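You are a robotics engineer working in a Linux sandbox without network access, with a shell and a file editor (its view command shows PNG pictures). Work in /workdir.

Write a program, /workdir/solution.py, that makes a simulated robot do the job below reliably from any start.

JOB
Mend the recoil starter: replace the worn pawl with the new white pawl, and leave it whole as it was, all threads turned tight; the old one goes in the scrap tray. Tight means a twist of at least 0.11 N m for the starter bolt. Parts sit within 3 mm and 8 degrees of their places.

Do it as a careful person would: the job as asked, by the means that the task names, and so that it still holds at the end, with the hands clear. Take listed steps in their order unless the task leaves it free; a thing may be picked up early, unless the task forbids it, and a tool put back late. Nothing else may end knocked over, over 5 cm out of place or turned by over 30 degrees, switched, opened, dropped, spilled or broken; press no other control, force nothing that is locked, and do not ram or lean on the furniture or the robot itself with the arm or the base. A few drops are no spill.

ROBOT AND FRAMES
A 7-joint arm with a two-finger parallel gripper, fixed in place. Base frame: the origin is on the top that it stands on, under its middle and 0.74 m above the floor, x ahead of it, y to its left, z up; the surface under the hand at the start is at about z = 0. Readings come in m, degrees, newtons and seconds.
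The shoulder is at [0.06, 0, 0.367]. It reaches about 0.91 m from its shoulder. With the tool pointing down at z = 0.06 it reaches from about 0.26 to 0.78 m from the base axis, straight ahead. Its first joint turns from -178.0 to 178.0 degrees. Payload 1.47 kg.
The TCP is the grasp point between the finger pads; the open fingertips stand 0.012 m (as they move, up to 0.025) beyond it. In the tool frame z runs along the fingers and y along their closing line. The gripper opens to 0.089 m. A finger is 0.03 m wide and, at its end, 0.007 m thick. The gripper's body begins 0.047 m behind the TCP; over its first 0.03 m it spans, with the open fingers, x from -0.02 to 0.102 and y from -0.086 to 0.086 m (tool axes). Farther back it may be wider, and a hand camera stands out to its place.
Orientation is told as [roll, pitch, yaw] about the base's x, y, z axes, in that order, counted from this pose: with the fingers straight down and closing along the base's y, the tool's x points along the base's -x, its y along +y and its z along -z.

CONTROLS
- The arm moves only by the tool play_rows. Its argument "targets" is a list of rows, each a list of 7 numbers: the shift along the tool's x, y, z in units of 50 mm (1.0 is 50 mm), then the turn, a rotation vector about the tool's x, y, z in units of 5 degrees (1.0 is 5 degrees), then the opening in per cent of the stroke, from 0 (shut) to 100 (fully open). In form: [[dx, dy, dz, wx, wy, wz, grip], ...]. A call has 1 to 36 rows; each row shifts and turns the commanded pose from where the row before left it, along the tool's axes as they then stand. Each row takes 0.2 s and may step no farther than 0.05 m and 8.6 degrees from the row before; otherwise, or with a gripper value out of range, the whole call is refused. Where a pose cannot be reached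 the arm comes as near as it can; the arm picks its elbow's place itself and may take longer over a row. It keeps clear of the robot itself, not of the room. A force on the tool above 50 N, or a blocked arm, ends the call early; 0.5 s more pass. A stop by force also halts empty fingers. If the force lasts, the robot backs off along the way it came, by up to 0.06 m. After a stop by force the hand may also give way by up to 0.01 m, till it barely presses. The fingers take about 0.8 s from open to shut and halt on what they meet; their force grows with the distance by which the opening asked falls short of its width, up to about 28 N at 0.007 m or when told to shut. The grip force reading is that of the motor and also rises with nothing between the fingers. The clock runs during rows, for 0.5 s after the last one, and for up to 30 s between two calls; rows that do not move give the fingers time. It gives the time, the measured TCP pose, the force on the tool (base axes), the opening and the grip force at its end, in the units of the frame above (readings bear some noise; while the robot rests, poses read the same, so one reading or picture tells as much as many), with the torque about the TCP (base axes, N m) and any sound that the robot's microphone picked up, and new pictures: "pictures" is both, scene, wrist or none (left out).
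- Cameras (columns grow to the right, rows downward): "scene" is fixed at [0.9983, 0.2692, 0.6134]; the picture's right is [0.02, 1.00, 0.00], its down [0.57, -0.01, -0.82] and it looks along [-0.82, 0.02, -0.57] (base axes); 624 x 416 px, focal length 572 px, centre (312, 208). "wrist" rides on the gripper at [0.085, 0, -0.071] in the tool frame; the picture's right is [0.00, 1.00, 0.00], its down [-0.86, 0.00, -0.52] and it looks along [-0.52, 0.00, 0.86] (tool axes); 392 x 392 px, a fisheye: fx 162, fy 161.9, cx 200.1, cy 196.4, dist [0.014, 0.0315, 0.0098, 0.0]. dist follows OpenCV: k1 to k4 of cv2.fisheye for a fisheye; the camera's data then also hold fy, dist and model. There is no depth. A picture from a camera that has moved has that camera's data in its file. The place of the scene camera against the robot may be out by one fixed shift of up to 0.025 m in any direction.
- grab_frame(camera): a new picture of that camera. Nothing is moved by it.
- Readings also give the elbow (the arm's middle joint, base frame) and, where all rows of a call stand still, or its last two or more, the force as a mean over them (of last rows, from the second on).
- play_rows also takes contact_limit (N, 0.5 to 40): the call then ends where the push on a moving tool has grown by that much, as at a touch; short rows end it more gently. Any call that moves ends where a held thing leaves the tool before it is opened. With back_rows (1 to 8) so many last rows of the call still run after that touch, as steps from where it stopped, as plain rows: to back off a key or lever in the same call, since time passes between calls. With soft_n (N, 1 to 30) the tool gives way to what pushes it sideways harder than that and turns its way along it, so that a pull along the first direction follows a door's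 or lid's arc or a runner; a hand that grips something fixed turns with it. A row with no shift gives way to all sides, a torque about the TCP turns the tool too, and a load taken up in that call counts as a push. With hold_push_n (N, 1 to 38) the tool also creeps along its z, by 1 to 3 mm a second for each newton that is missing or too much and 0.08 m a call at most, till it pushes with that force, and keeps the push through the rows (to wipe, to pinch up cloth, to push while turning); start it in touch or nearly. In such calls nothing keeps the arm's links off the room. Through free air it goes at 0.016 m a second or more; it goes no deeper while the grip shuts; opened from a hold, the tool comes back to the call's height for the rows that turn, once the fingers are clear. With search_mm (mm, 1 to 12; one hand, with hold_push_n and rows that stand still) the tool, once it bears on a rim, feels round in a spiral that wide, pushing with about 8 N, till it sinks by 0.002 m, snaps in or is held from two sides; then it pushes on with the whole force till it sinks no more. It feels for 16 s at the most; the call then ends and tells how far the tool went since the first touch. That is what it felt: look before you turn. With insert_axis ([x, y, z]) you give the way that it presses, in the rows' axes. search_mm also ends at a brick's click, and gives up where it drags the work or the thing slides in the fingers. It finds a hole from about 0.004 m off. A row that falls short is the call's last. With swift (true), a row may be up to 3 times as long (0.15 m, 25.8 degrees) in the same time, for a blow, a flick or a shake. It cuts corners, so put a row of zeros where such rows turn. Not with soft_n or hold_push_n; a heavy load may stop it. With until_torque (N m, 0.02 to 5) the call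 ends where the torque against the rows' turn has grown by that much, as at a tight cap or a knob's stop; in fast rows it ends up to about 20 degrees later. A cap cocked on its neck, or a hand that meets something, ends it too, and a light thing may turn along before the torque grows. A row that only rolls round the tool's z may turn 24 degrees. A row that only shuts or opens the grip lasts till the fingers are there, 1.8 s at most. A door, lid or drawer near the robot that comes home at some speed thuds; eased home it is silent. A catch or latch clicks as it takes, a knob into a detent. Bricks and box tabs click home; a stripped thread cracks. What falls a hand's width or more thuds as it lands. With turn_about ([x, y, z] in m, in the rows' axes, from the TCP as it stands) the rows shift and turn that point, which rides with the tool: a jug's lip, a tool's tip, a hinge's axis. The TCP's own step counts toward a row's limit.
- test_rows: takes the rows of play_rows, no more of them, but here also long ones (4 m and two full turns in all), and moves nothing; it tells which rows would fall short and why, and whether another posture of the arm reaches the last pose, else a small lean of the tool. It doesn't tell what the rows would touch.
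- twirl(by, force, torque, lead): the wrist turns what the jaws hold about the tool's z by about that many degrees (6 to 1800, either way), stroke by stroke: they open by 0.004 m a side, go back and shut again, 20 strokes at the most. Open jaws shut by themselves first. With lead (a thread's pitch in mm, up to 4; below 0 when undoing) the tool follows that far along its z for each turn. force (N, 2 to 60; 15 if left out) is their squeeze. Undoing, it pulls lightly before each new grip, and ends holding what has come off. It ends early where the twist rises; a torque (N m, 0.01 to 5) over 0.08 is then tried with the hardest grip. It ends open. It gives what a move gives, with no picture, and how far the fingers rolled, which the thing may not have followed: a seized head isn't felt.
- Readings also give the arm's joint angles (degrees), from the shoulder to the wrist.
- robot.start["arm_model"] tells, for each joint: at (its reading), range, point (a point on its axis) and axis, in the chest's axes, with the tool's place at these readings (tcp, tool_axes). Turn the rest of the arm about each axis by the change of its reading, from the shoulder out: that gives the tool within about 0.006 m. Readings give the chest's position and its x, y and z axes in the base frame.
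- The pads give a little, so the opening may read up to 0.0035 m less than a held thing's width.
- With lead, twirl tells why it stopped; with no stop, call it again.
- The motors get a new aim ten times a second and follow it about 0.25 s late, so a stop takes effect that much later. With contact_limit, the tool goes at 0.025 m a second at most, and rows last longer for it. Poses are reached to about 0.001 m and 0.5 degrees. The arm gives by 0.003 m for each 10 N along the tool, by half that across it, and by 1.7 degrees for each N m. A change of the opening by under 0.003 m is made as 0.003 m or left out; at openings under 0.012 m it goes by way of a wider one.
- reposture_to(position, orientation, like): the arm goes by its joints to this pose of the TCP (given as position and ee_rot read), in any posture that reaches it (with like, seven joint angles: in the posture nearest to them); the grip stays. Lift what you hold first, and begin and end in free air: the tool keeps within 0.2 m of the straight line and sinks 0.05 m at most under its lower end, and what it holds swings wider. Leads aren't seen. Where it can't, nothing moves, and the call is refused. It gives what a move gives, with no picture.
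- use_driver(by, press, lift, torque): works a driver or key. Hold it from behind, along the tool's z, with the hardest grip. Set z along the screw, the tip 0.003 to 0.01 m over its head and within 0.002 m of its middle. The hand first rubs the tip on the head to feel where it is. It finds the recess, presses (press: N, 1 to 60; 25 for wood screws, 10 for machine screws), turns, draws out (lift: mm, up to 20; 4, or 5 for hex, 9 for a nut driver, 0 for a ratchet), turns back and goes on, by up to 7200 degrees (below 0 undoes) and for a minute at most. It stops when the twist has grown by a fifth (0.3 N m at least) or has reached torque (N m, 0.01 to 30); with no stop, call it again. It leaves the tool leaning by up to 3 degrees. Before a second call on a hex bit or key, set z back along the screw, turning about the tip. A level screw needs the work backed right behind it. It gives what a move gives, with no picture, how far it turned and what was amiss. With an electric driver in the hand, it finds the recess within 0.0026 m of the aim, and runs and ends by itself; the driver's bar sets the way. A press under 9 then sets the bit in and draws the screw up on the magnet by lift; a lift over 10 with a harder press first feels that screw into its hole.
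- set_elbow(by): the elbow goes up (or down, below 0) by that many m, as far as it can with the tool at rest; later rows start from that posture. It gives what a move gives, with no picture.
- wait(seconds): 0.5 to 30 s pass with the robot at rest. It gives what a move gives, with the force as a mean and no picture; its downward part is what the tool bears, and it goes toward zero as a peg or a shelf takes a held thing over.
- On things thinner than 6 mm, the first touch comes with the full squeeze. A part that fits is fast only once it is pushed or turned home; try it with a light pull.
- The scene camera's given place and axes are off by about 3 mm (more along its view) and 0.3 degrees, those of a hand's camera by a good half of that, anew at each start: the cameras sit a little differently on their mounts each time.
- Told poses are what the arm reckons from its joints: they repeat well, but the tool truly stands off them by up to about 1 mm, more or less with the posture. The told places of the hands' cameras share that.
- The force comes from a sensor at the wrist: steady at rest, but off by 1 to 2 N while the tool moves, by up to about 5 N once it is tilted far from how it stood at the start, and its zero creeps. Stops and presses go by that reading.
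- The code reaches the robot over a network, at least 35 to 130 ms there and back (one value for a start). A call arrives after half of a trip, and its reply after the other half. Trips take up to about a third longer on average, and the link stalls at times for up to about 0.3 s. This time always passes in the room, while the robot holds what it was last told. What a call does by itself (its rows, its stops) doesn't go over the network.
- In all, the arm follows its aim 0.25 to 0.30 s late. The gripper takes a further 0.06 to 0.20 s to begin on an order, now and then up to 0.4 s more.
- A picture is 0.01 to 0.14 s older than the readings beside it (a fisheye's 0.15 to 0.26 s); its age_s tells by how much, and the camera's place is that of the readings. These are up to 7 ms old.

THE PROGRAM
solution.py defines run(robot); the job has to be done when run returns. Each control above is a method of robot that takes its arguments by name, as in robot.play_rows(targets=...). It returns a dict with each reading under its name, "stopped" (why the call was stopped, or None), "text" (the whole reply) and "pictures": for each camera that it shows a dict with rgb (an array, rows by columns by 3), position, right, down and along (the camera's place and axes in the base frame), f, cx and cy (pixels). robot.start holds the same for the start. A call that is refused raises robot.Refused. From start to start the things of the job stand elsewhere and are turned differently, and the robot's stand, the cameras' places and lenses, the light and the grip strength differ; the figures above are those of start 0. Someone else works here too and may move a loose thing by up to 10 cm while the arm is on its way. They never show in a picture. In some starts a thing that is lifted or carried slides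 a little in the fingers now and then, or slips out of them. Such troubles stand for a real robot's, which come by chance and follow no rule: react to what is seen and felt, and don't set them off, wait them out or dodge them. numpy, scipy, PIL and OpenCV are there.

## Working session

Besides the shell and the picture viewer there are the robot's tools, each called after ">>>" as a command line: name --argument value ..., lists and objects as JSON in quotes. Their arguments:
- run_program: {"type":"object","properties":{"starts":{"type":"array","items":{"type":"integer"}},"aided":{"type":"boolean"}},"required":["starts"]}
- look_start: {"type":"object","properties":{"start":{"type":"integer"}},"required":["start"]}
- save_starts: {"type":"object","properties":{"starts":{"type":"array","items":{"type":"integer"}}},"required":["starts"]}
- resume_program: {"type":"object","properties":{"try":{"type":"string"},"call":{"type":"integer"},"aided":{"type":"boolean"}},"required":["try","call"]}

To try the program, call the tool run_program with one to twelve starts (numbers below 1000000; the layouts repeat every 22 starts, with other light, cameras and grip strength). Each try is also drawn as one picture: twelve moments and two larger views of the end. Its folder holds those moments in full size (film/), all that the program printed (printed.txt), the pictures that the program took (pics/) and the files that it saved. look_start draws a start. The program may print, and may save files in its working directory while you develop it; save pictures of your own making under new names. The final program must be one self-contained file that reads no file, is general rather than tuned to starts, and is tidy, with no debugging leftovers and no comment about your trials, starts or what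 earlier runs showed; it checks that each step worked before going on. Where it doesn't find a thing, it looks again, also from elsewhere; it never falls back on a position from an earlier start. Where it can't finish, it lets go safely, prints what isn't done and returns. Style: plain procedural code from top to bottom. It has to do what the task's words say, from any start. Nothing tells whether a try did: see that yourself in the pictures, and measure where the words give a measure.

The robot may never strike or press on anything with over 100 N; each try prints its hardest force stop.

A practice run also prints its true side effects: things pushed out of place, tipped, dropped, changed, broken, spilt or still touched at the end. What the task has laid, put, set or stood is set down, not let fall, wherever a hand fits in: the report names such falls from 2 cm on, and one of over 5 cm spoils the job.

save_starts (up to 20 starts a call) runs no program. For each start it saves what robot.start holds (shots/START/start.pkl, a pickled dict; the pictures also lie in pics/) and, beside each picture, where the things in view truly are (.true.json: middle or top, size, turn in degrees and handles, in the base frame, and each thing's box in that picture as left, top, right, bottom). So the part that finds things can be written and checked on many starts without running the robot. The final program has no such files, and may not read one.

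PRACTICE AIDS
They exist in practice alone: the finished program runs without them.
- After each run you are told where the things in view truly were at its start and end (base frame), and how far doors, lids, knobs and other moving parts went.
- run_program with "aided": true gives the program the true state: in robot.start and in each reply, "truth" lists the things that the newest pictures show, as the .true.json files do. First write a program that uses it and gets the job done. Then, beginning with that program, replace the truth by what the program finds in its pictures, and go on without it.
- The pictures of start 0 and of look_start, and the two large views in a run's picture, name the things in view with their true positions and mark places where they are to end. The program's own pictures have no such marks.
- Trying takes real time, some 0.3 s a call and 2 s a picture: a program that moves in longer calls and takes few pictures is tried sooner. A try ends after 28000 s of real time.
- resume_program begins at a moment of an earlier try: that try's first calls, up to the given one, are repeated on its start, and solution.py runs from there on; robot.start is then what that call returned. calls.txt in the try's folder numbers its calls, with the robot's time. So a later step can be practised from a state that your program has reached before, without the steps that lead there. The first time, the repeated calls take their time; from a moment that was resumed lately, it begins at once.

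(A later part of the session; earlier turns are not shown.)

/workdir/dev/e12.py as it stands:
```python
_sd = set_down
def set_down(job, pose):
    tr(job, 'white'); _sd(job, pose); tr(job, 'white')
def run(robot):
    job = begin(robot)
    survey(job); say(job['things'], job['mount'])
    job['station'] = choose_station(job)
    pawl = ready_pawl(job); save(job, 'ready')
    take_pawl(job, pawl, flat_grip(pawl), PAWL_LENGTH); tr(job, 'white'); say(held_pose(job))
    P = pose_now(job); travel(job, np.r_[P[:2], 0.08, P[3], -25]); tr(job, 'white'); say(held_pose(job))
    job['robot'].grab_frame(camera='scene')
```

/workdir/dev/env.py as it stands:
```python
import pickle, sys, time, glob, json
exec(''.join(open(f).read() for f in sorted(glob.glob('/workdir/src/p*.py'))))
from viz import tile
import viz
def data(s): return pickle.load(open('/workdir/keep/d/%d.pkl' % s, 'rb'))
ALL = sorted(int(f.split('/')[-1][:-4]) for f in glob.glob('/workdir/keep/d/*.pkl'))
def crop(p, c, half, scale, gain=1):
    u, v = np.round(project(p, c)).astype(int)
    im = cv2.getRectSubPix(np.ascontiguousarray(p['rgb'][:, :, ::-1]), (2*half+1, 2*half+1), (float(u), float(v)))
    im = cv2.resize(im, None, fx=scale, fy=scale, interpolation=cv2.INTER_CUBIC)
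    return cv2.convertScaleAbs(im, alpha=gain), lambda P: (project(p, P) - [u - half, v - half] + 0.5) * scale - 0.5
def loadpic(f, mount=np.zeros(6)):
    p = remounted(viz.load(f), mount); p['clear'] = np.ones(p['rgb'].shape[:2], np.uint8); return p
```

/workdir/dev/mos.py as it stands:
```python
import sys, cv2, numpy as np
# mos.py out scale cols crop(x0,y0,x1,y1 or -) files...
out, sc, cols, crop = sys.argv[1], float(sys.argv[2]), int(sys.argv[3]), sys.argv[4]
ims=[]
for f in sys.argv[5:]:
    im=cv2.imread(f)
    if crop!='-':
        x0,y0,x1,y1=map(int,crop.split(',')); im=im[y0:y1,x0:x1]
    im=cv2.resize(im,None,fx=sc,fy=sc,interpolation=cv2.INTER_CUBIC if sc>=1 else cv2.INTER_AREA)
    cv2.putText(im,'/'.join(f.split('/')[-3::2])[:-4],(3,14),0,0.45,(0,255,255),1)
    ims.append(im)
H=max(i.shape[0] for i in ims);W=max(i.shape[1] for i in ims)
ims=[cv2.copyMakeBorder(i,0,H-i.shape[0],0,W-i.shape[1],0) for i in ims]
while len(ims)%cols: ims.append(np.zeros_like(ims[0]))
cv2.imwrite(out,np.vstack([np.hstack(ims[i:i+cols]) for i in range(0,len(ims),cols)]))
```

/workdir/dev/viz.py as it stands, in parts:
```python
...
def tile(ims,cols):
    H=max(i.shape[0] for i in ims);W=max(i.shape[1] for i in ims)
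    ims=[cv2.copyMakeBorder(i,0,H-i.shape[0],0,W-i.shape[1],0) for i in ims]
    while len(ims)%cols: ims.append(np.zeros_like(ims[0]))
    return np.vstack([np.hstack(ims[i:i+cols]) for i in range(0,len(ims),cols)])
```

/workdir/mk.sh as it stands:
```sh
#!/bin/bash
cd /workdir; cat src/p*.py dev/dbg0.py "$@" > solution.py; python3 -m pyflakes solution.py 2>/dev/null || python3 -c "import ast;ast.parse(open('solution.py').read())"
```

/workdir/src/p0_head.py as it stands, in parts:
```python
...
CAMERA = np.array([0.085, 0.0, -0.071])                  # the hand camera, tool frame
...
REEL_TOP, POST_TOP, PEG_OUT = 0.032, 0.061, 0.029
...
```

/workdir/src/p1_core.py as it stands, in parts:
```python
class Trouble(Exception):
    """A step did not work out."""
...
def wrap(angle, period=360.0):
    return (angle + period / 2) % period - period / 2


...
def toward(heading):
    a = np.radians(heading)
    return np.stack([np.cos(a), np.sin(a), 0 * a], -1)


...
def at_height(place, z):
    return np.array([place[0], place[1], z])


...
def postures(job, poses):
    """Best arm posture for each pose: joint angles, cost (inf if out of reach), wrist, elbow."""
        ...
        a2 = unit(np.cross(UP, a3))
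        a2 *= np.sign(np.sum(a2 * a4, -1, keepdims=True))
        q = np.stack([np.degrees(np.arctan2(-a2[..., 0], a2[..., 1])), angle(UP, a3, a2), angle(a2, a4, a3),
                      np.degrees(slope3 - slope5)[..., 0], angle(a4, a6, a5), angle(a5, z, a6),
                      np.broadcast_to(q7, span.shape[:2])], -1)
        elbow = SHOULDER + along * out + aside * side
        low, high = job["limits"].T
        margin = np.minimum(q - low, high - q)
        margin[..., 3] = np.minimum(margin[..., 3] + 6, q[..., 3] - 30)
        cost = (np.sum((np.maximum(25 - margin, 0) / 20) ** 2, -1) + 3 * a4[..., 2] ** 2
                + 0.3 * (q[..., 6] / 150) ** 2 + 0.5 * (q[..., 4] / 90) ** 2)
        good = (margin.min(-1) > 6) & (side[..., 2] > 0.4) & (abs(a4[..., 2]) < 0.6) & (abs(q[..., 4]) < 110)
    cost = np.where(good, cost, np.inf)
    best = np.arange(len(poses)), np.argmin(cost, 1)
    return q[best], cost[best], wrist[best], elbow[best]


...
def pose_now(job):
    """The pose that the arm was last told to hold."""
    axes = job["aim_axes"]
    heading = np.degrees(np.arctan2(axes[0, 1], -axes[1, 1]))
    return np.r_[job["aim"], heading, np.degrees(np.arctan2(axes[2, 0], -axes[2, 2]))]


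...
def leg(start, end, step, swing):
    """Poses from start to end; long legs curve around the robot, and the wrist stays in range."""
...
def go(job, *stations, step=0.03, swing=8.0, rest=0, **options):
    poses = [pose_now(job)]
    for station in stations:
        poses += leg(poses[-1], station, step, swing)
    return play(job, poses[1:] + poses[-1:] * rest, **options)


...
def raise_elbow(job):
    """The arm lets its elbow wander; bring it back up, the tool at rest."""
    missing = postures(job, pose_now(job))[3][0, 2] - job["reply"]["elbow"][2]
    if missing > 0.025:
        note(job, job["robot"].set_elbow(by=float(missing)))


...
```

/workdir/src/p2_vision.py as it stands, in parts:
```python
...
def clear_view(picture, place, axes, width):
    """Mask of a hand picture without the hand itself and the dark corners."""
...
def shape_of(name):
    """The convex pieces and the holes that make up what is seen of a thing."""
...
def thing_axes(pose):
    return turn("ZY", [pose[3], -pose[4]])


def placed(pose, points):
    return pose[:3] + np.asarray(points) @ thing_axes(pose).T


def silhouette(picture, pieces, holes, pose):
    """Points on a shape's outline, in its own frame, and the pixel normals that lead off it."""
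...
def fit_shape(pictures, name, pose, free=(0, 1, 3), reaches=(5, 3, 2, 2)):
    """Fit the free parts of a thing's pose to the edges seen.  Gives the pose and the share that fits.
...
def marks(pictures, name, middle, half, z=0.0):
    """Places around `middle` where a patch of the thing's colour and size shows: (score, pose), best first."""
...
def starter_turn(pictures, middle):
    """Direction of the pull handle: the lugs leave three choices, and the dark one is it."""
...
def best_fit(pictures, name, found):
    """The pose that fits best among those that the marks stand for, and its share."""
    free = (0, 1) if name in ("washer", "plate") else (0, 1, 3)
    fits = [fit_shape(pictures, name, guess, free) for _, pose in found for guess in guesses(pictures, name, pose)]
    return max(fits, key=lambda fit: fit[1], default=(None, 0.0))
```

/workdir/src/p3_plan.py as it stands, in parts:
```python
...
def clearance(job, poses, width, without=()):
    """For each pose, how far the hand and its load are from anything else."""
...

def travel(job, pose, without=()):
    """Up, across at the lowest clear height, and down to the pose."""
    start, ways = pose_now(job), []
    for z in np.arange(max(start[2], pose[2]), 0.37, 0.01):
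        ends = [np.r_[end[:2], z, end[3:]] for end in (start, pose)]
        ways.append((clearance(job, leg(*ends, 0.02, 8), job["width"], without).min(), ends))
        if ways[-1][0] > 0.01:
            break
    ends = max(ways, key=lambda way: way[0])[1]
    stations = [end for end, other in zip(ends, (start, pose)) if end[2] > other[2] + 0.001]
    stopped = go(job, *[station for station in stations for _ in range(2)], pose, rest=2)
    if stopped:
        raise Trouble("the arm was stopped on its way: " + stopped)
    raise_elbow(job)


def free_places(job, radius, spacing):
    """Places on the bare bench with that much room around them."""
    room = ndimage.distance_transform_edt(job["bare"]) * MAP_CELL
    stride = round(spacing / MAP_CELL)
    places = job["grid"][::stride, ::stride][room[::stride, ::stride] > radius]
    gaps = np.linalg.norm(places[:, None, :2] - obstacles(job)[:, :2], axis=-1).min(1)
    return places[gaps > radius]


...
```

```bash
cd /workdir && python3 - <<'E'
s=open('src/p1_core.py').read()
s=s.replace('''        margin[..., 3] = np.minimum(margin[..., 3] + 6, q[..., 3] - 30)
''','''        margin[..., 3] = np.minimum(margin[..., 3] + 6, q[..., 3] - 30)
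        margin[..., 5] = np.minimum(margin[..., 5], q[..., 5] + 5)
''').replace(" & (abs(q[..., 4]) < 110)","")
s=s.replace('''    missing = postures(job, pose_now(job))[3][0, 2] - job["reply"]["elbow"][2]
    if missing > 0.025:''','''    _, cost, _, elbow = postures(job, pose_now(job))
    missing = elbow[0, 2] - job["reply"]["elbow"][2]
    if np.isfinite(cost[0]) and missing > 0.025:''')
open('src/p1_core.py','w').write(s)
s=open('src/p3_plan.py').read()
a=s.index('def travel('); b=s.index('def free_places')
s=s[:a]+'''def travel(job, pose, without=()):
    """Up, across at the lowest clear height, and down to the pose.  The hand goes across upright if it can."""
    start, ways = pose_now(job), []
    for z in np.arange(max(start[2], pose[2], 0.04), 0.37, 0.01):
        way = [np.r_[end[:2], z, end[3], lean] for end, lean in ((start, start[4]), (start, 0), (pose, 0), (pose, pose[4]))]
        upright = np.isfinite(postures(job, way[1:3])[1]) & (abs(wrap(pose[3] - start[3])) > 15)
        way = [station for station, kept in zip(way, (True, *upright, True)) if kept]
        path = [step for a, b in zip(way, way[1:]) for step in leg(a, b, 0.02, 8)]
        ways.append((clearance(job, path, job["width"], without).min(), way))
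        if ways[-1][0] > 0.01:
            break
    way = [start] + max(ways, key=lambda way: way[0])[1] + [pose]
    corners = [b for a, b in zip(way, way[1:]) if abs(b - a).max() > 0.001 for _ in range(2)]
    stopped = go(job, *corners, pose)
    if stopped:
        raise Trouble("the arm was stopped on its way: " + stopped)
    raise_elbow(job)
    if np.linalg.norm(job["place"] - pose[:3]) > 0.004:
        raise Trouble("a place is out of reach")


'''+s[b:]
open('src/p3_plan.py','w').write(s)
E
./mk.sh dev/e12.py
```

```text
(no output)
```

>>> run_program --starts '[0]' --aided true

```text
start 0: the program ran to its end; ended at 126 s after 70 calls; force stops 0; side effects: st pawl2 is still touched; picture: runs/015_start0/film.png
truly, at the start (base frame, m): recoil starter middle [0.244, 0.237, 0.031], turned 45.0 degrees; white pawl middle [0.332, 0.476, 0.011], turned 60.0 degrees; guide plate middle [0.238, 0.231, 0.051], turned 45.0 degrees; brake washer middle [0.238, 0.231, 0.059], turned 45.0 degrees; starter bolt middle [0.238, 0.231, 0.057], turned 45.0 degrees; worn pawl middle [0.25, 0.26, 0.032], turned 45.0 degrees; scrap top [0.435, 0.513, 0.004], turned 36.0 degrees; pawl block middle [0.492, 0.382, 0.008], turned 36.0 degrees; scrap tray middle [0.435, 0.513, 0.015], turned 36.0 degrees; starter leaflet middle [0.118, 0.499, 0.133], turned 38.0 degrees
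truly, at the end (base frame, m): recoil starter middle [0.244, 0.237, 0.031], turned 45.0 degrees; white pawl middle [0.469, 0.28, 0.057], turned 143.0 degrees; guide plate middle [0.238, 0.231, 0.051], turned 45.0 degrees; brake washer middle [0.238, 0.231, 0.059], turned 45.0 degrees; starter bolt middle [0.238, 0.231, 0.057], turned 45.0 degrees; worn pawl middle [0.25, 0.26, 0.032], turned 45.0 degrees; scrap top [0.435, 0.513, 0.004], turned 36.0 degrees; pawl block middle [0.492, 0.382, 0.008], turned 36.0 degrees; scrap tray middle [0.435, 0.513, 0.015], turned 36.0 degrees; starter leaflet middle [0.118, 0.499, 0.133], turned 38.0 degrees
```

```bash
cd /workdir && tail -n +19 runs/015_start0/log.txt | cut -c1-190
```

```text
#23 choose_station
   = choose_station ([0.442 0.3   0.   ], 143.1440)
#23 find pawl None
    #25 play 50.5 [0.4174, 0.4768, 0.0989] [-179.8    0. ] err [ 0.3  0.4 -0.1] F [0.1, 0.0, 0.2] M 0.0 w 0.0889 q [66, 43, -14, 96, 15, 42, -136] 
#26 recognise pawl . [ 0.332   0.476   0.0057 60.      0.    ] 0.1400
   = recognise [  0.3322   0.4755   0.0057 240.3472 180.    ]
   = find [  0.3322   0.4755   0.0057 240.3472 180.    ]
    #27 set_opening 52.8 [0.4173, 0.4767, 0.0987] [-179.8    0. ] err [ 0.2  0.3 -0.3] F [0.2, -0.2, 0.1] M 0.0 w 0.0475 q [66, 43, -14, 96, 15, 42, -136] 
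    #29 play 64.0 [0.3318, 0.475, 0.0624] [-119.6  -15. ] err [-0.3 -0.4 -0.1] F [-0.1, -0.3, 0.3] M 0.02 w 0.0475 q [105, 49, -42, 116, 74, 27, 128] 
#30 take_from_bench pawl [  0.3322   0.4755   0.0057 240.3472 180.    ] [  0.3321   0.4755   0.0275 240.3472 -15.    ] 0.0360
    #31 play 66.0 [0.3326, 0.4751, 0.0457] [-119.7  -15. ] err [ 0.4 -0.3  0.1] F [0.0, -0.1, 0.2] M 0.02 w 0.0475 q [86, 43, -21, 117, 58, 13, 136] 
    #32 play[3] 68.3 [0.332, 0.4757, 0.0263] [-119.7  -15. ] err [-0.1  0.2  0.3] F [-0.4, -0.4, 1.2] M 0.01 w 0.0475 q [84, 46, -18, 115, 60, 12, 134] stopped in row 8: the force on the too
    #33 play 69.1 [0.332, 0.4757, 0.0283] [-119.7  -15. ] err [-0.1  0.2  0.1] F [0.1, -0.1, 0.0] M 0.02 w 0.0475 q [84, 45, -19, 115, 60, 12, 134] 
#33 shut_on pawl [  0.3322   0.4755   0.0057 240.3472 180.    ] 0.0360
    #34 set_opening 70.3 [0.3322, 0.4758, 0.0284] [-119.7  -15. ] err [0.1 0.3 0.2] F [0.1, -0.1, 0.3] M 0.02 w 0.0361 q [84, 45, -19, 115, 60, 12, 134] 
    #35 play 71.5 [0.3322, 0.4757, 0.0429] [-119.7  -15. ] err [ 0.1  0.2 -0.3] F [0.1, 0.0, -0.3] M 0.02 w 0.0361 q [86, 43, -21, 117, 58, 13, 136] 
    T white pawl [0.332, 0.475, 0.026] 60.0 180 [0.015, 0.037]
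#36 set_down [  0.4422   0.2999   0.0284 143.144  -15.    ]
    #38 play 82.0 [0.4426, 0.2999, 0.0383] [143.1 -15. ] err [ 0.3  0.  -0.1] F [0.0, -0.1, 0.1] M 0.03 w 0.0361 q [42, 36, -2, 123, -38, 22, -67] 
    #39 play[3.0] 84.1 [0.4427, 0.3004, 0.0284] [143.1 -15. ] err [0.4 0.5 0.1] F [-0.1, -0.1, 0.4] M 0.02 w 0.0361 q [43, 37, -3, 122, -39, 21, -66] stopped in row 7: the force on the tool 
#39 let_go
    #40 set_opening 85.3 [0.4427, 0.3004, 0.0284] [143.1 -15. ] err [0.4 0.5 0.1] F [0.0, -0.2, 0.1] M 0.02 w 0.0479 q [43, 37, -3, 122, -39, 21, -66] 
    #41 play 86.5 [0.4427, 0.3002, 0.0537] [143.1 -15. ] err [0.3 0.2 0.3] F [0.0, 0.1, 0.1] M 0.01 w 0.0479 q [41, 33, -1, 124, -37, 24, -68] 
   = let_go [  0.4426   0.3006   0.0057 142.7732 179.9002]
    T white pawl [0.443, 0.3, 0.011] -37.0 180 [0.0, 0.022]
#42 find pawl 142.7732
    #43 play 88.8 [0.5105, 0.2498, 0.0989] [143.2   0. ] err [-0.1  0.2 -0.1] F [-0.1, 0.4, -0.1] M 0.01 w 0.0479 q [15, 31, 14, 118, -13, 33, -105] 
#44 recognise pawl . [  0.4426   0.3006   0.0057 142.7732 179.9002] 0.1400
   = recognise [  0.4426   0.3008   0.0057 143.1627 180.    ]
   = find [  0.4426   0.3008   0.0057 143.1627 180.    ]
    #45 set_opening 90.0 [0.5106, 0.2496, 0.0988] [143.2   0. ] err [ 0.  -0.  -0.2] F [-0.2, 0.3, -0.1] M 0.01 w 0.0479 q [15, 31, 14, 118, -13, 33, -105] 
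    #46 play 93.4 [0.4528, 0.2928, 0.0584] [143.2  65. ] err [ 0.3 -0.6 -0.5] F [0.1, -0.1, -0.4] M -0.02 w 0.0479 q [-9, 69, 33, 84, 18, 77, -137] 
#46 take_from_bench pawl [  0.4426   0.3008   0.0057 143.1627 180.    ] [  0.4525   0.2934   0.0239 143.1627  65.    ] 0.0360
    #47 play 94.4 [0.4529, 0.2937, 0.042] [143.2  65. ] err [0.4 0.2 0. ] F [0.6, 0.0, -0.7] M 0.01 w 0.0479 q [-8, 71, 32, 82, 18, 77, -138] 
    #48 play[3] 96.7 [0.4528, 0.2937, 0.0237] [143.2  65. ] err [0.2 0.2 0.2] F [0.5, 0.0, 0.3] M 0.01 w 0.0479 q [-7, 74, 32, 80, 17, 76, -138] stopped in row 8: the force on the tool chang
    #49 play 97.5 [0.4525, 0.2934, 0.0252] [143.2  65. ] err [-0.1 -0.1  0.1] F [0.4, 0.1, -0.4] M 0.0 w 0.0479 q [-7, 74, 32, 80, 17, 76, -138] 
#49 shut_on pawl [  0.4426   0.3008   0.006  143.1627 180.    ] 0.0360
    #50 set_opening 98.7 [0.4527, 0.2934, 0.0256] [143.2  65. ] err [ 0.1 -0.1  0.5] F [0.4, 0.1, -0.2] M 0.0 w 0.0361 q [-7, 74, 32, 80, 17, 76, -138] 
    #51 play 99.9 [0.4526, 0.2931, 0.0399] [143.2  65. ] err [ 0.  -0.3 -0.2] F [0.6, -0.3, -0.8] M -0.03 w 0.0361 q [-8, 71, 32, 82, 17, 76, -138] 
    T white pawl [0.226, 0.202, 0.032] -135.0 0 [0.022, 0.043]
    T white pawl [0.443, 0.301, 0.025] -37.0 180 [0.015, 0.036]
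#52 set_down [  0.4321   0.3075   0.0277 143.144    0.    ]
    #53 play 103.2 [0.4324, 0.3074, 0.038] [143.1  -0. ] err [ 0.3 -0.   0.3] F [0.2, 0.1, 0.0] M 0.01 w 0.0361 q [33, 35, 6, 124, -10, 22, -96] 
    #54 play[3.0] 105.3 [0.4333, 0.3081, 0.0274] [143.1  -0. ] err [1.  0.6 0. ] F [0.3, -0.3, 0.1] M 0.0 w 0.0361 q [33, 37, 6, 123, -10, 20, -96] stopped in row 8: the force on the tool ch
#54 let_go
    #55 set_opening 106.3 [0.4322, 0.308, 0.0274] [143.1  -0. ] err [-0.1  0.5  0. ] F [0.0, -0.1, -0.1] M 0.0 w 0.0475 q [33, 37, 6, 123, -10, 20, -96] 
    #56 play 107.5 [0.4327, 0.3067, 0.0523] [143.1  -0. ] err [ 0.3 -0.7 -0.1] F [0.1, -0.1, -0.1] M 0.01 w 0.0475 q [32, 33, 7, 124, -10, 23, -96] 
   = let_go [  0.4433   0.3006   0.0078 143.0836 114.8999]
    T white pawl [0.436, 0.305, 0.006] -128.0 90 [0.0, 0.012]
#57 find pawl 143.0836
    #58 play 110.0 [0.5113, 0.2494, 0.099] [143.1  -0. ] err [ 0.  -0.1  0. ] F [0.2, 0.4, 0.0] M 0.0 w 0.0475 q [21, 30, 8, 118, -8, 33, -109] 
#59 recognise pawl . [  0.4433   0.3006   0.0078 143.0836 114.8999] 0.1400
   = recognise [  0.44     0.3022   0.0057 142.3201  90.    ]
   = find [  0.44     0.3022   0.0057 142.3201  90.    ]
SAVED ready call 59
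    #60 set_opening 111.2 [0.5112, 0.2495, 0.099] [143.1  -0. ] err [-0.1 -0.   0. ] F [0.2, 0.3, 0.1] M 0.0 w 0.0475 q [21, 30, 8, 118, -8, 33, -109] 
    #61 play 114.7 [0.4538, 0.2913, 0.0586] [142.3  65. ] err [-0.3  0.  -0.3] F [0.4, 0.1, -0.6] M 0.01 w 0.0475 q [-5, 66, 28, 84, 24, 78, -140] 
#61 take_from_bench pawl [  0.44     0.3022   0.0057 142.3201  90.    ] [  0.4541   0.2913   0.0239 142.3201  65.    ] 0.0360
    #62 play 115.5 [0.4546, 0.2915, 0.0425] [142.3  65. ] err [0.4 0.2 0.5] F [0.6, 0.3, -0.7] M 0.03 w 0.0475 q [-5, 69, 27, 82, 23, 78, -140] 
    #63 play[3] 117.7 [0.4549, 0.2916, 0.0237] [142.3  65. ] err [0.7 0.3 0.2] F [0.5, 0.3, 0.4] M 0.04 w 0.0475 q [-4, 72, 27, 80, 22, 78, -141] stopped in row 8: the force on the tool chan
    #64 play 118.7 [0.4547, 0.2916, 0.0254] [142.3  65. ] err [0.4 0.2 0.3] F [0.4, 0.6, -0.3] M 0.08 w 0.0475 q [-4, 72, 27, 80, 22, 78, -141] 
#64 shut_on pawl [  0.44     0.3022   0.006  142.3201  90.    ] 0.0360
    #65 set_opening 120.4 [0.4546, 0.2915, 0.0252] [142.3  65. ] err [0.3 0.1 0.1] F [0.7, 0.2, -0.8] M 0.03 w 0.0361 q [-4, 72, 27, 80, 22, 78, -141] 
    #66 play 121.7 [0.4545, 0.2914, 0.0399] [142.3  65. ] err [ 0.2  0.  -0.2] F [0.7, 0.2, -0.7] M 0.04 w 0.0361 q [-5, 70, 27, 82, 23, 78, -141] 
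    T white pawl [0.226, 0.202, 0.032] -135.0 0 [0.022, 0.043]
    T white pawl [0.436, 0.305, 0.021] -121.0 90 [0.015, 0.027]
[  0.4402   0.3025   0.0207 142.3201  90.    ]
    #68 play 125.7 [0.4544, 0.2911, 0.0803] [142.3 -25. ] err [ 0.  -0.2  0.3] F [0.1, -0.2, 0.1] M 0.02 w 0.0361 q [62, 31, -19, 125, -35, 26, -65] 
    T white pawl [0.469, 0.28, 0.057] 143.0 0 [0.046, 0.068]
[  0.4696   0.2793   0.0623 142.1585  -0.2   ]
```

View /workdir/runs/015_start0/film.png

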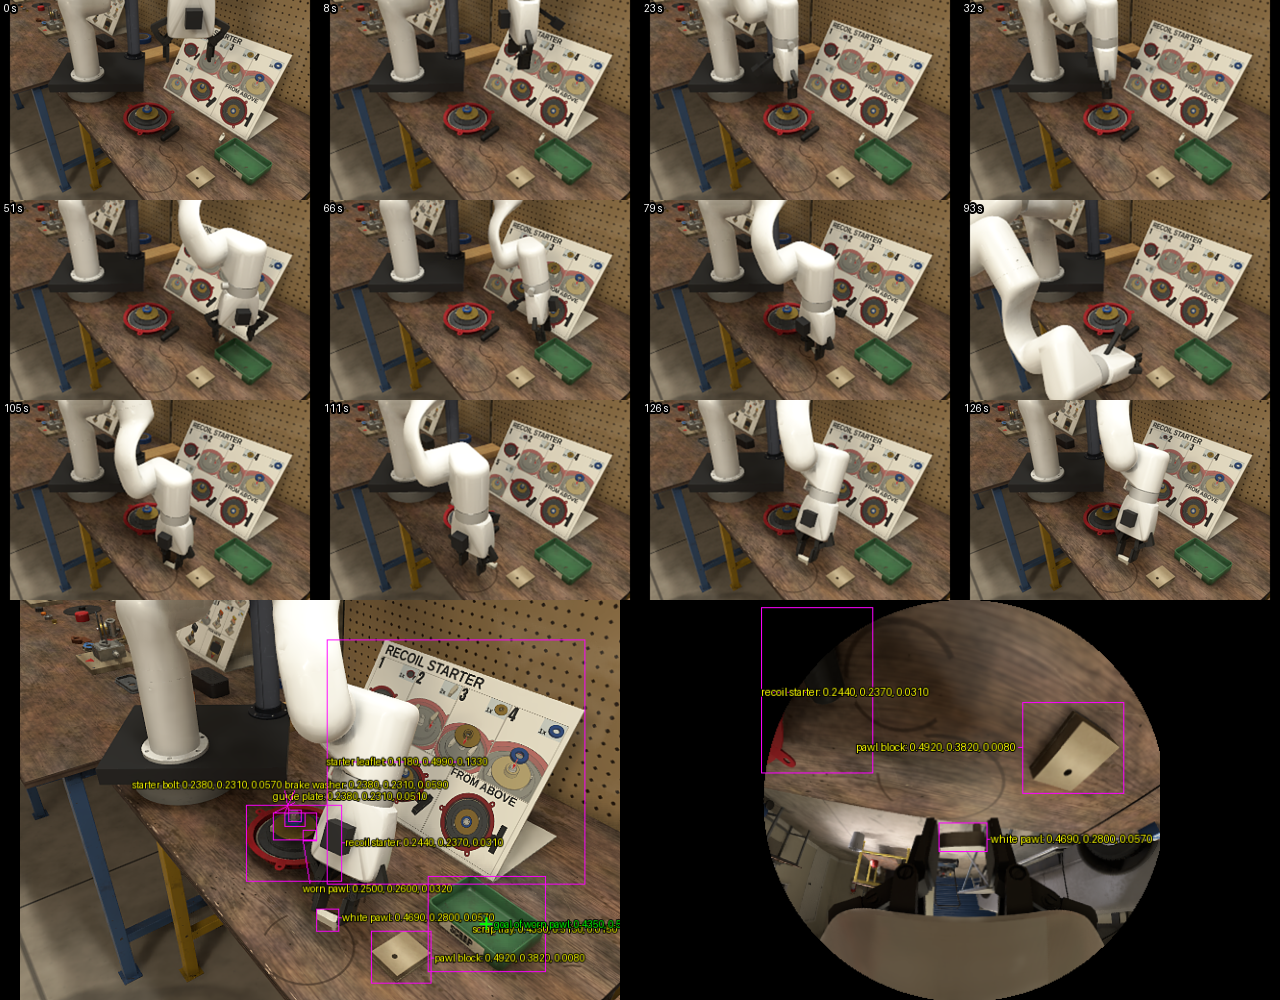

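```bash
cd /workdir; ls keep/009/*.png | wc -l; python3 dev/mos.py /tmp/a.png 0.8 5 40,40,360,340 $(ls keep/009/*wrist.png | head -25)
```

```text
22
```

View /tmp/a.png

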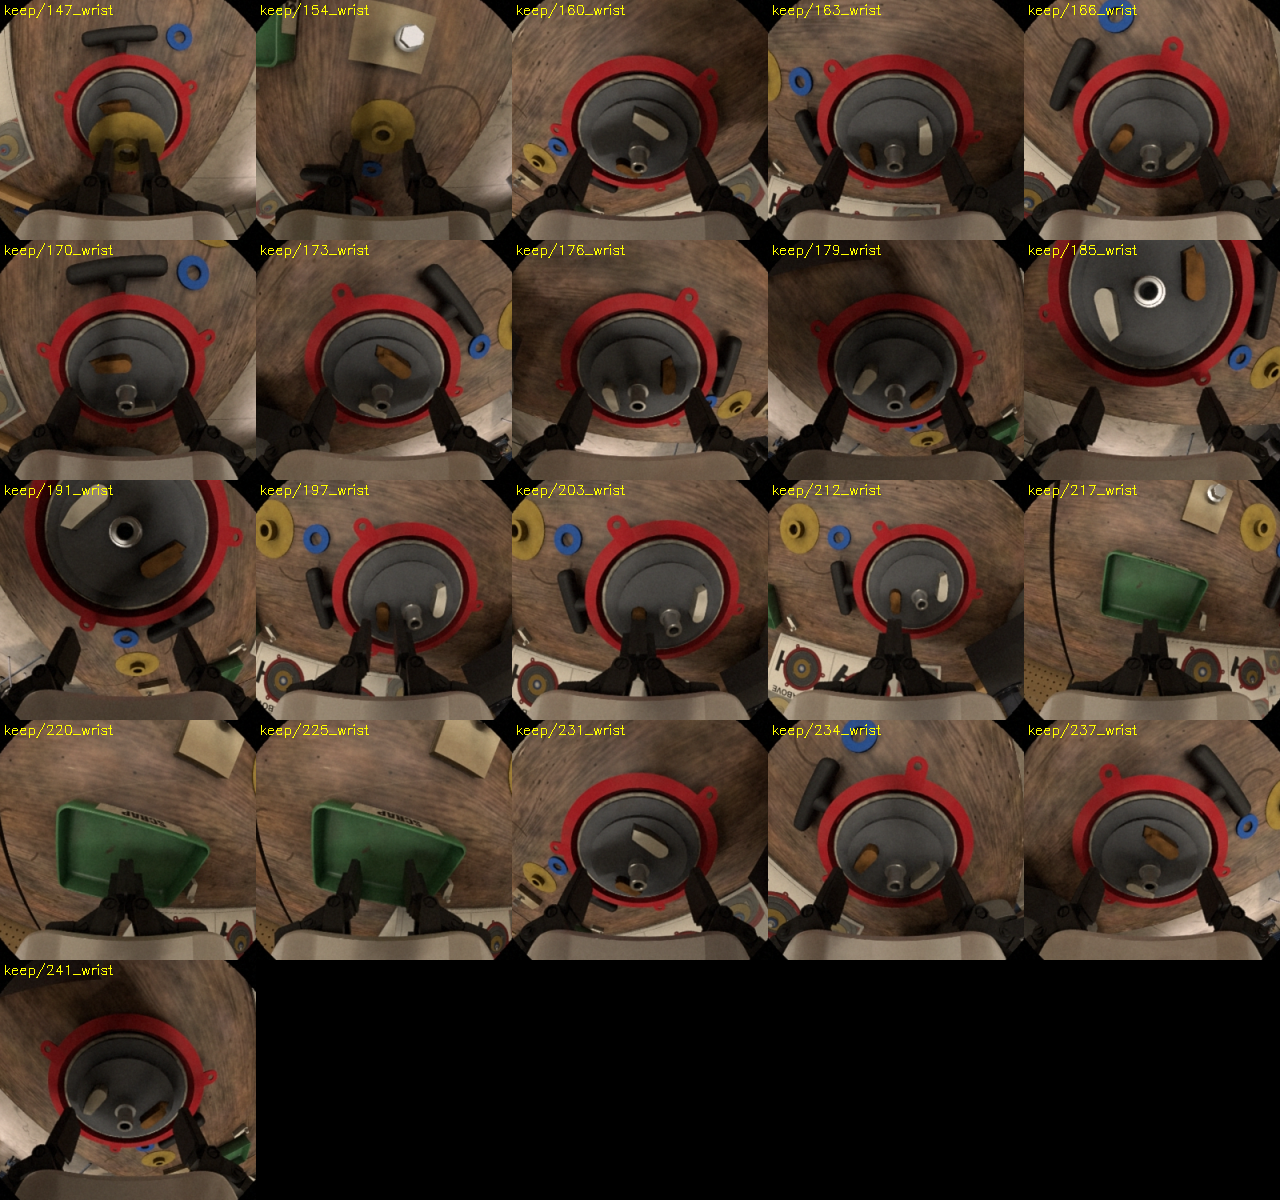

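```bash
cd /workdir && cat dev/e3.py | head -60; cat > dev/t11.py <<'E'
exec(open('/workdir/dev/env.py').read())
np.set_printoptions(suppress=True, linewidth=200, precision=4)
M=np.array([1.9,1.2,3.6,-3.6,1.5,0.5])*1e-3
def L(n,w=0.089):
    p=loadpic('keep/009/%d_wrist'%n,M)
    ax=np.array([p['right'],p['down'],p['along']]).T@np.array([[0,1,0],[-.857,0,-.515],[-.515,0,.857]])
    p['clear']=clear_view(p,p['position']-ax@CAMERA,ax,w); return p
for n,w in ((147,.024),(154,.04),(170,.089),(185,.089),(191,.089),(197,.02),(212,0),(217,0)):
    p=L(n,w)
    st=fit_shape([p],'starter',[.238,.231,0,45.5,0],(0,1,2,3)); print(n,'starter',st)
    for name in ('washer','plate'):
        m=marks([p],name,np.array([.35,.25,0]),.2)
        print('   ',name,[(round(a,2),b[:2]) for a,b in m[:3]],best_fit([p],name,m[:1]))
    s=st[0]
    for k,name in ((0,'worn pawl'),(180,'pawl')):
        seat=np.r_[s[:3]+PEG_OUT*toward(s[3]+k)+0.012*toward(s[3]+k+90)+[0,0,.0375],s[3]+k,0]
        f,q=fit_shape([p],name,seat); print('   ',name,(f-seat)*[1e3,1e3,1e3,1,1],round(q,2))
E
python3 dev/t11.py
```

```text
def run(robot):
    note(robot.start); S['g'] = pct(0.035)
    show('start')
    roll(robot, 120); short('wind')
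    for i in range(16):
        grip(robot, 0); short('shut')
        roll(robot, -240); short('turned')
        if i >= 8:
            shift(robot, [0, 0, 0.002]); short('pull')
            if S['r']['contact_force'][2] > -1.5:
                shift(robot, [0, 0, 0.002]); short('pull2')
                break
            shift(robot, [0, 0, -0.002])
        tr(robot, 'bolt', 'recoil')
        grip(robot, pct(0.028))
        roll(robot, 240, dz=-0.00083)
    tr(robot, 'bolt', 'recoil')
    shift(robot, [0, 0, 0.04], n=10); short('up')
    tr(robot, 'bolt', 'recoil')
    robot.grab_frame(camera='scene')
147 starter (array([ 0.2377,  0.2312, -0.0001, 45.767 ,  0.    ]), np.float64(0.5682654368799858))
    washer [(np.float64(1.0), array([0.36, 0.27])), (np.float64(0.18), array([0.184, 0.268])), (np.float64(0.18), array([0.278, 0.18 ]))] (array([0.3604, 0.2696, 0.    , 0.    , 0.    ]), np.float64(0.9246535031218762))
    plate [(np.float64(0.18), array([0.218, 0.222])), (np.float64(0.15), array([0.236, 0.18 ]))] (array([0.2151, 0.2252, 0.    , 0.    , 0.    ]), np.float64(0.19528262428372542))
    worn pawl [-3.0779  1.2599  0.      4.4388  0.    ] 0.46
    pawl [ 4.9531  8.8571  0.     53.6682  0.    ] 0.37
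154 starter (array([ 0.238,  0.231,  0.   , 45.5  ,  0.   ]), 0.0)
    washer [(np.float64(0.64), array([0.362, 0.266])), (np.float64(0.25), array([0.504, 0.366])), (np.float64(0.18), array([0.404, 0.466]))] (array([0.3585, 0.2686, 0.    , 0.    , 0.    ]), np.float64(0.8904925078534356))
    plate [(np.float64(0.49), array([0.42, 0.31])), (np.float64(0.16), array([0.4 , 0.48]))] (array([0.4192, 0.309 , 0.    , 0.    , 0.    ]), np.float64(0.7192531265749847))
    worn pawl [0. 0. 0. 0. 0.] 0.0
    pawl [0. 0. 0. 0. 0.] 0.0
170 starter (array([ 0.2378,  0.2311,  0.0002, 45.7073,  0.    ]), np.float64(0.5557428150263226))
    washer [(np.float64(1.05), array([0.358, 0.27 ])), (np.float64(0.19), array([0.226, 0.282])), (np.float64(0.14), array([0.28 , 0.338]))] (array([0.3607, 0.2695, 0.    , 0.    , 0.    ]), np.float64(0.8176408196113174))
    plate [(np.float64(0.11), array([0.112, 0.148]))] (array([0.0981, 0.1398, 0.    , 0.    , 0.    ]), np.float64(0.2894070450922169))
    worn pawl [-3.42    1.0906  0.      5.1445  0.    ] 0.63
    pawl [ 2.9294 -3.5119  0.      0.859   0.    ] 0.31
185 starter (array([ 0.238 ,  0.2314,  0.0004, 45.7858,  0.    ]), np.float64(0.5565298366488002))
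    washer [(np.float64(1.1), array([0.36, 0.27])), (np.float64(0.22), array([0.254, 0.296])), (np.float64(0.16), array([0.338, 0.31 ]))] (array([0.3609, 0.2703, 0.    , 0.    , 0.    ]), np.float64(0.6275231593044933))
    plate [(np.float64(0.47), array([0.42, 0.31]))] (array([0.4215, 0.3097, 0.    , 0.    , 0.    ]), np.float64(0.6674402338676307))
    worn pawl [-2.2426  1.9654  0.     -0.5595  0.    ] 0.32
    pawl [ 3.2803 -1.2479  0.      7.5022  0.    ] 0.63
191 starter (array([ 0.2377,  0.2313,  0.0003, 45.5058,  0.    ]), np.float64(0.6048325326232915))
    washer [(np.float64(1.06), array([0.36, 0.27])), (np.float64(0.23), array([0.29 , 0.344])), (np.float64(0.2), array([0.242, 0.302]))] (array([0.3606, 0.2698, 0.    , 0.    , 0.    ]), np.float64(0.6501989949568819))
    plate [(np.float64(0.46), array([0.42, 0.31]))] (array([0.4211, 0.3094, 0.    , 0.    , 0.    ]), np.float64(0.7004285910829161))
    worn pawl [-2.9036  0.961   0.      5.1865  0.    ] 0.53
    pawl [ 3.5818 -1.1879  0.      7.7821  0.    ] 0.63
197 starter (array([ 0.2377,  0.2314,  0.0003, 45.7691,  0.    ]), np.float64(0.5848138768880959))
    washer [(np.float64(1.02), array([0.36 , 0.268])), (np.float64(0.18), array([0.254, 0.288])), (np.float64(0.16), array([0.276, 0.348]))] (array([0.3603, 0.2703, 0.    , 0.    , 0.    ]), np.float64(0.8408500349649033))
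    plate [(np.float64(0.44), array([0.412, 0.308])), (np.float64(0.17), array([0.412, 0.488]))] (array([0.4204, 0.3096, 0.    , 0.    , 0.    ]), np.float64(0.7474430714775745))
    worn pawl [ -0.1961   5.811    0.     -21.312    0.    ] 0.42
    pawl [ 3.1527 -1.0375  0.      7.3785  0.    ] 0.59
212 starter (array([ 0.2379,  0.2301,  0.0005, 45.9018,  0.    ]), np.float64(0.6488443603540894))
    washer [(np.float64(0.98), array([0.36 , 0.268])), (np.float64(0.22), array([0.238, 0.292])), (np.float64(0.15), array([0.3  , 0.328]))] (array([0.3604, 0.2701, 0.    , 0.    , 0.    ]), np.float64(0.9364084248064126))
    plate [(np.float64(0.49), array([0.418, 0.308])), (np.float64(0.2), array([0.408, 0.488]))] (array([0.4201, 0.3095, 0.    , 0.    , 0.    ]), np.float64(0.6029183811624362))
    worn pawl [-4.3836  1.8934  0.      6.3123  0.    ] 0.85
    pawl [ 3.136  -1.0663  0.      7.2843  0.    ] 0.62
217 starter (array([ 0.2474,  0.2352,  0.0056, 52.2994,  0.    ]), np.float64(0.7601475278524049))
    washer [(np.float64(1.05), array([0.36 , 0.272])), (np.float64(0.21), array([0.5 , 0.35])), (np.float64(0.19), array([0.256, 0.316]))] (array([0.3587, 0.2679, 0.    , 0.    , 0.    ]), np.float64(0.8518515972014103))
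    plate [(np.float64(0.5), array([0.42, 0.31])), (np.float64(0.13), array([0.366, 0.488]))] (array([0.4197, 0.3088, 0.    , 0.    , 0.    ]), np.float64(0.7448605673613654))
    worn pawl [0. 0. 0. 0. 0.] 0.0
    pawl [0. 0. 0. 0. 0.] 0.0
```

```bash
cd /workdir && cat >> dev/env.py <<'E'
np.set_printoptions(suppress=True, linewidth=200, precision=4)
def handpic(f, mount, w=0.089):
    p=loadpic(f,mount)
    ax=np.array([p['right'],p['down'],p['along']]).T@np.array([[0,1,0],[-.857,0,-.515],[-.515,0,.857]])
    p['clear']=clear_view(p,p['position']-ax@CAMERA,ax,w); return p
def overlay(p, items, centre, half, scale, gain=1.5):
    im, to = crop(p, centre, half, scale, gain)
    for name, pose, col in items:
        pts,_ = silhouette(p,*shape_of(name),np.array(pose,float))
        for u in to(placed(np.array(pose,float),pts)): cv2.circle(im,tuple(np.round(u*8).astype(int).tolist()),8,col,-1,cv2.LINE_AA,3)
    return im
E
cat > dev/t11.py <<'E'
exec(open('/workdir/dev/env.py').read())
M=np.array([1.9,1.2,3.6,-3.6,1.5,0.5])*1e-3
ims=[]
for n in (185,191):
    p=handpic('keep/009/%d_wrist'%n,M)
    s,q=fit_shape([p],'starter',[.238,.231,0,45.5,0],(0,1,2,3)); it=[('starter',s,(0,255,0))]
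    for k,name in ((0,'worn pawl'),(180,'pawl')):
        seat=np.r_[s[:3]+PEG_OUT*toward(s[3]+k)+0.012*toward(s[3]+k+90)+[0,0,.0375],s[3]+k,0]
        f,q=fit_shape([p],name,seat); it+=[(name,seat,(0,255,0)),(name,f,(255,0,255))]
    ims.append(overlay(p,it,at_height(s,.04),105,3.3))
cv2.imwrite('/tmp/a.png',tile(ims,2))
E
python3 dev/t11.py
```

```text
(no output)
```

View /tmp/a.png

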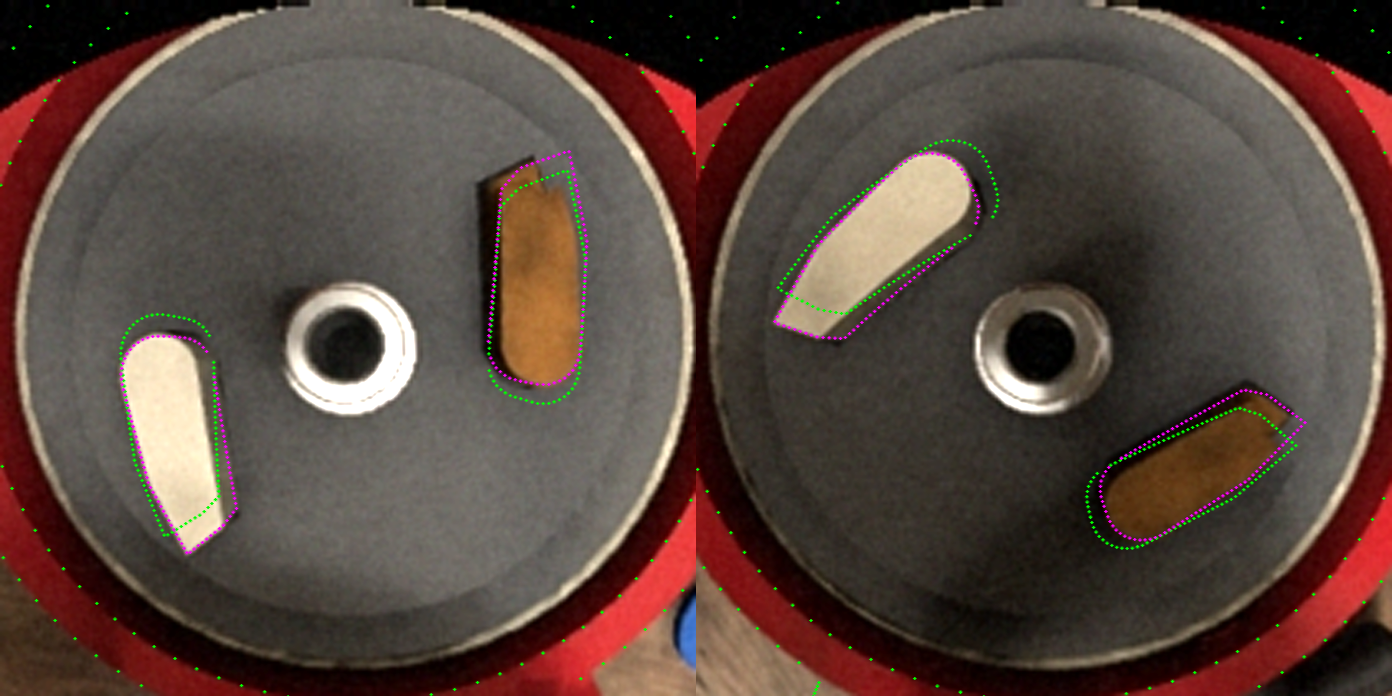

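```bash
cd /workdir && cat > dev/t11.py <<'E'
exec(open('/workdir/dev/env.py').read())
M=np.array([1.9,1.2,3.6,-3.6,1.5,0.5])*1e-3
for n,w in ((147,.024),(160,.089),(163,.089),(166,.089),(170,.089),(173,.089),(176,.089),(179,.089),(185,.089),(191,.089),(197,.02),(212,0)):
    p=handpic('keep/009/%d_wrist'%n,M,w)
    s,q=fit_shape([p],'starter',[.238,.231,0,starter_turn([p],np.array([.238,.231,0])),0],(0,1,2,3)); out=[n,s[:4],round(q,2)]
    for k,name in ((0,'worn pawl'),(180,'pawl')):
        seat=np.r_[s[:3]+PEG_OUT*toward(s[3]+k)+0.012*toward(s[3]+k+90)+[0,0,.0375],s[3]+k,0]
        f,q=fit_shape([p],name,seat); out+=[name,np.round((f-seat)[:3]@thing_axes(seat)*1e3,1)[:2],round(f[3]-seat[3],1),round(q,2)]
    print(*out)
E
python3 dev/t11.py
```

```text
147 [  0.2377   0.2312  -0.0002 412.3628] 0.89 worn pawl [ 0.2 -0.2] -2.0 0.46 pawl [-8.9 -4.9] 48.1 0.36
160 [  0.2378   0.2311   0.0001 412.4379] 0.9 worn pawl [-2.3  0.6] 14.4 0.3 pawl [-0.4 -0.4] 0.8 0.59
163 [  0.2378   0.2312   0.0006 412.3913] 0.93 worn pawl [ 1.9 -0.3] -8.5 0.29 pawl [ 0.1 -0.5] 0.4 0.63
166 [  0.2378   0.2312   0.0005 412.399 ] 0.93 worn pawl [0.1 0.5] -1.7 0.52 pawl [ 0.2 -0.3] 0.5 0.65
170 [  0.2378   0.2311   0.0002 412.3624] 0.9 worn pawl [-0.1 -0.1] -1.6 0.63 pawl [2.2 1. ] -5.6 0.31
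173 [  0.2379   0.2312  -0.     412.3508] 0.94 worn pawl [ 0.  -0.2] -1.0 0.83 pawl [0.5 0.1] 0.3 0.38
176 [  0.2377   0.2312   0.0001 412.3858] 0.93 worn pawl [ 0.3 -1. ] -1.5 0.62 pawl [1.9 1.3] -6.6 0.24
179 [  0.2377   0.2314   0.0004 172.3457] 0.94 worn pawl [-3.   1.8] 17.3 0.0 pawl [4.4 2.2] 13.1 0.44
185 [  0.238    0.2314   0.0003 412.4516] 0.91 worn pawl [ 0.2 -0.4] -1.6 0.48 pawl [ 0.3 -0.1] 0.9 0.62
191 [  0.2377   0.2313   0.0003 412.2333] 0.96 worn pawl [ 0.2 -0.6] -1.5 0.53 pawl [-0.1  0.1] 1.1 0.63
197 [  0.2377   0.2314   0.0002 412.3948] 0.93 worn pawl [-0.2  1.7] 2.9 0.61 pawl [ 0.1 -0.3] 0.7 0.59
212 [  0.2379   0.2301   0.0004 412.5435] 0.92 worn pawl [0.  2.5] 0.1 0.83 pawl [ 0.2 -0.3] 0.6 0.62
```

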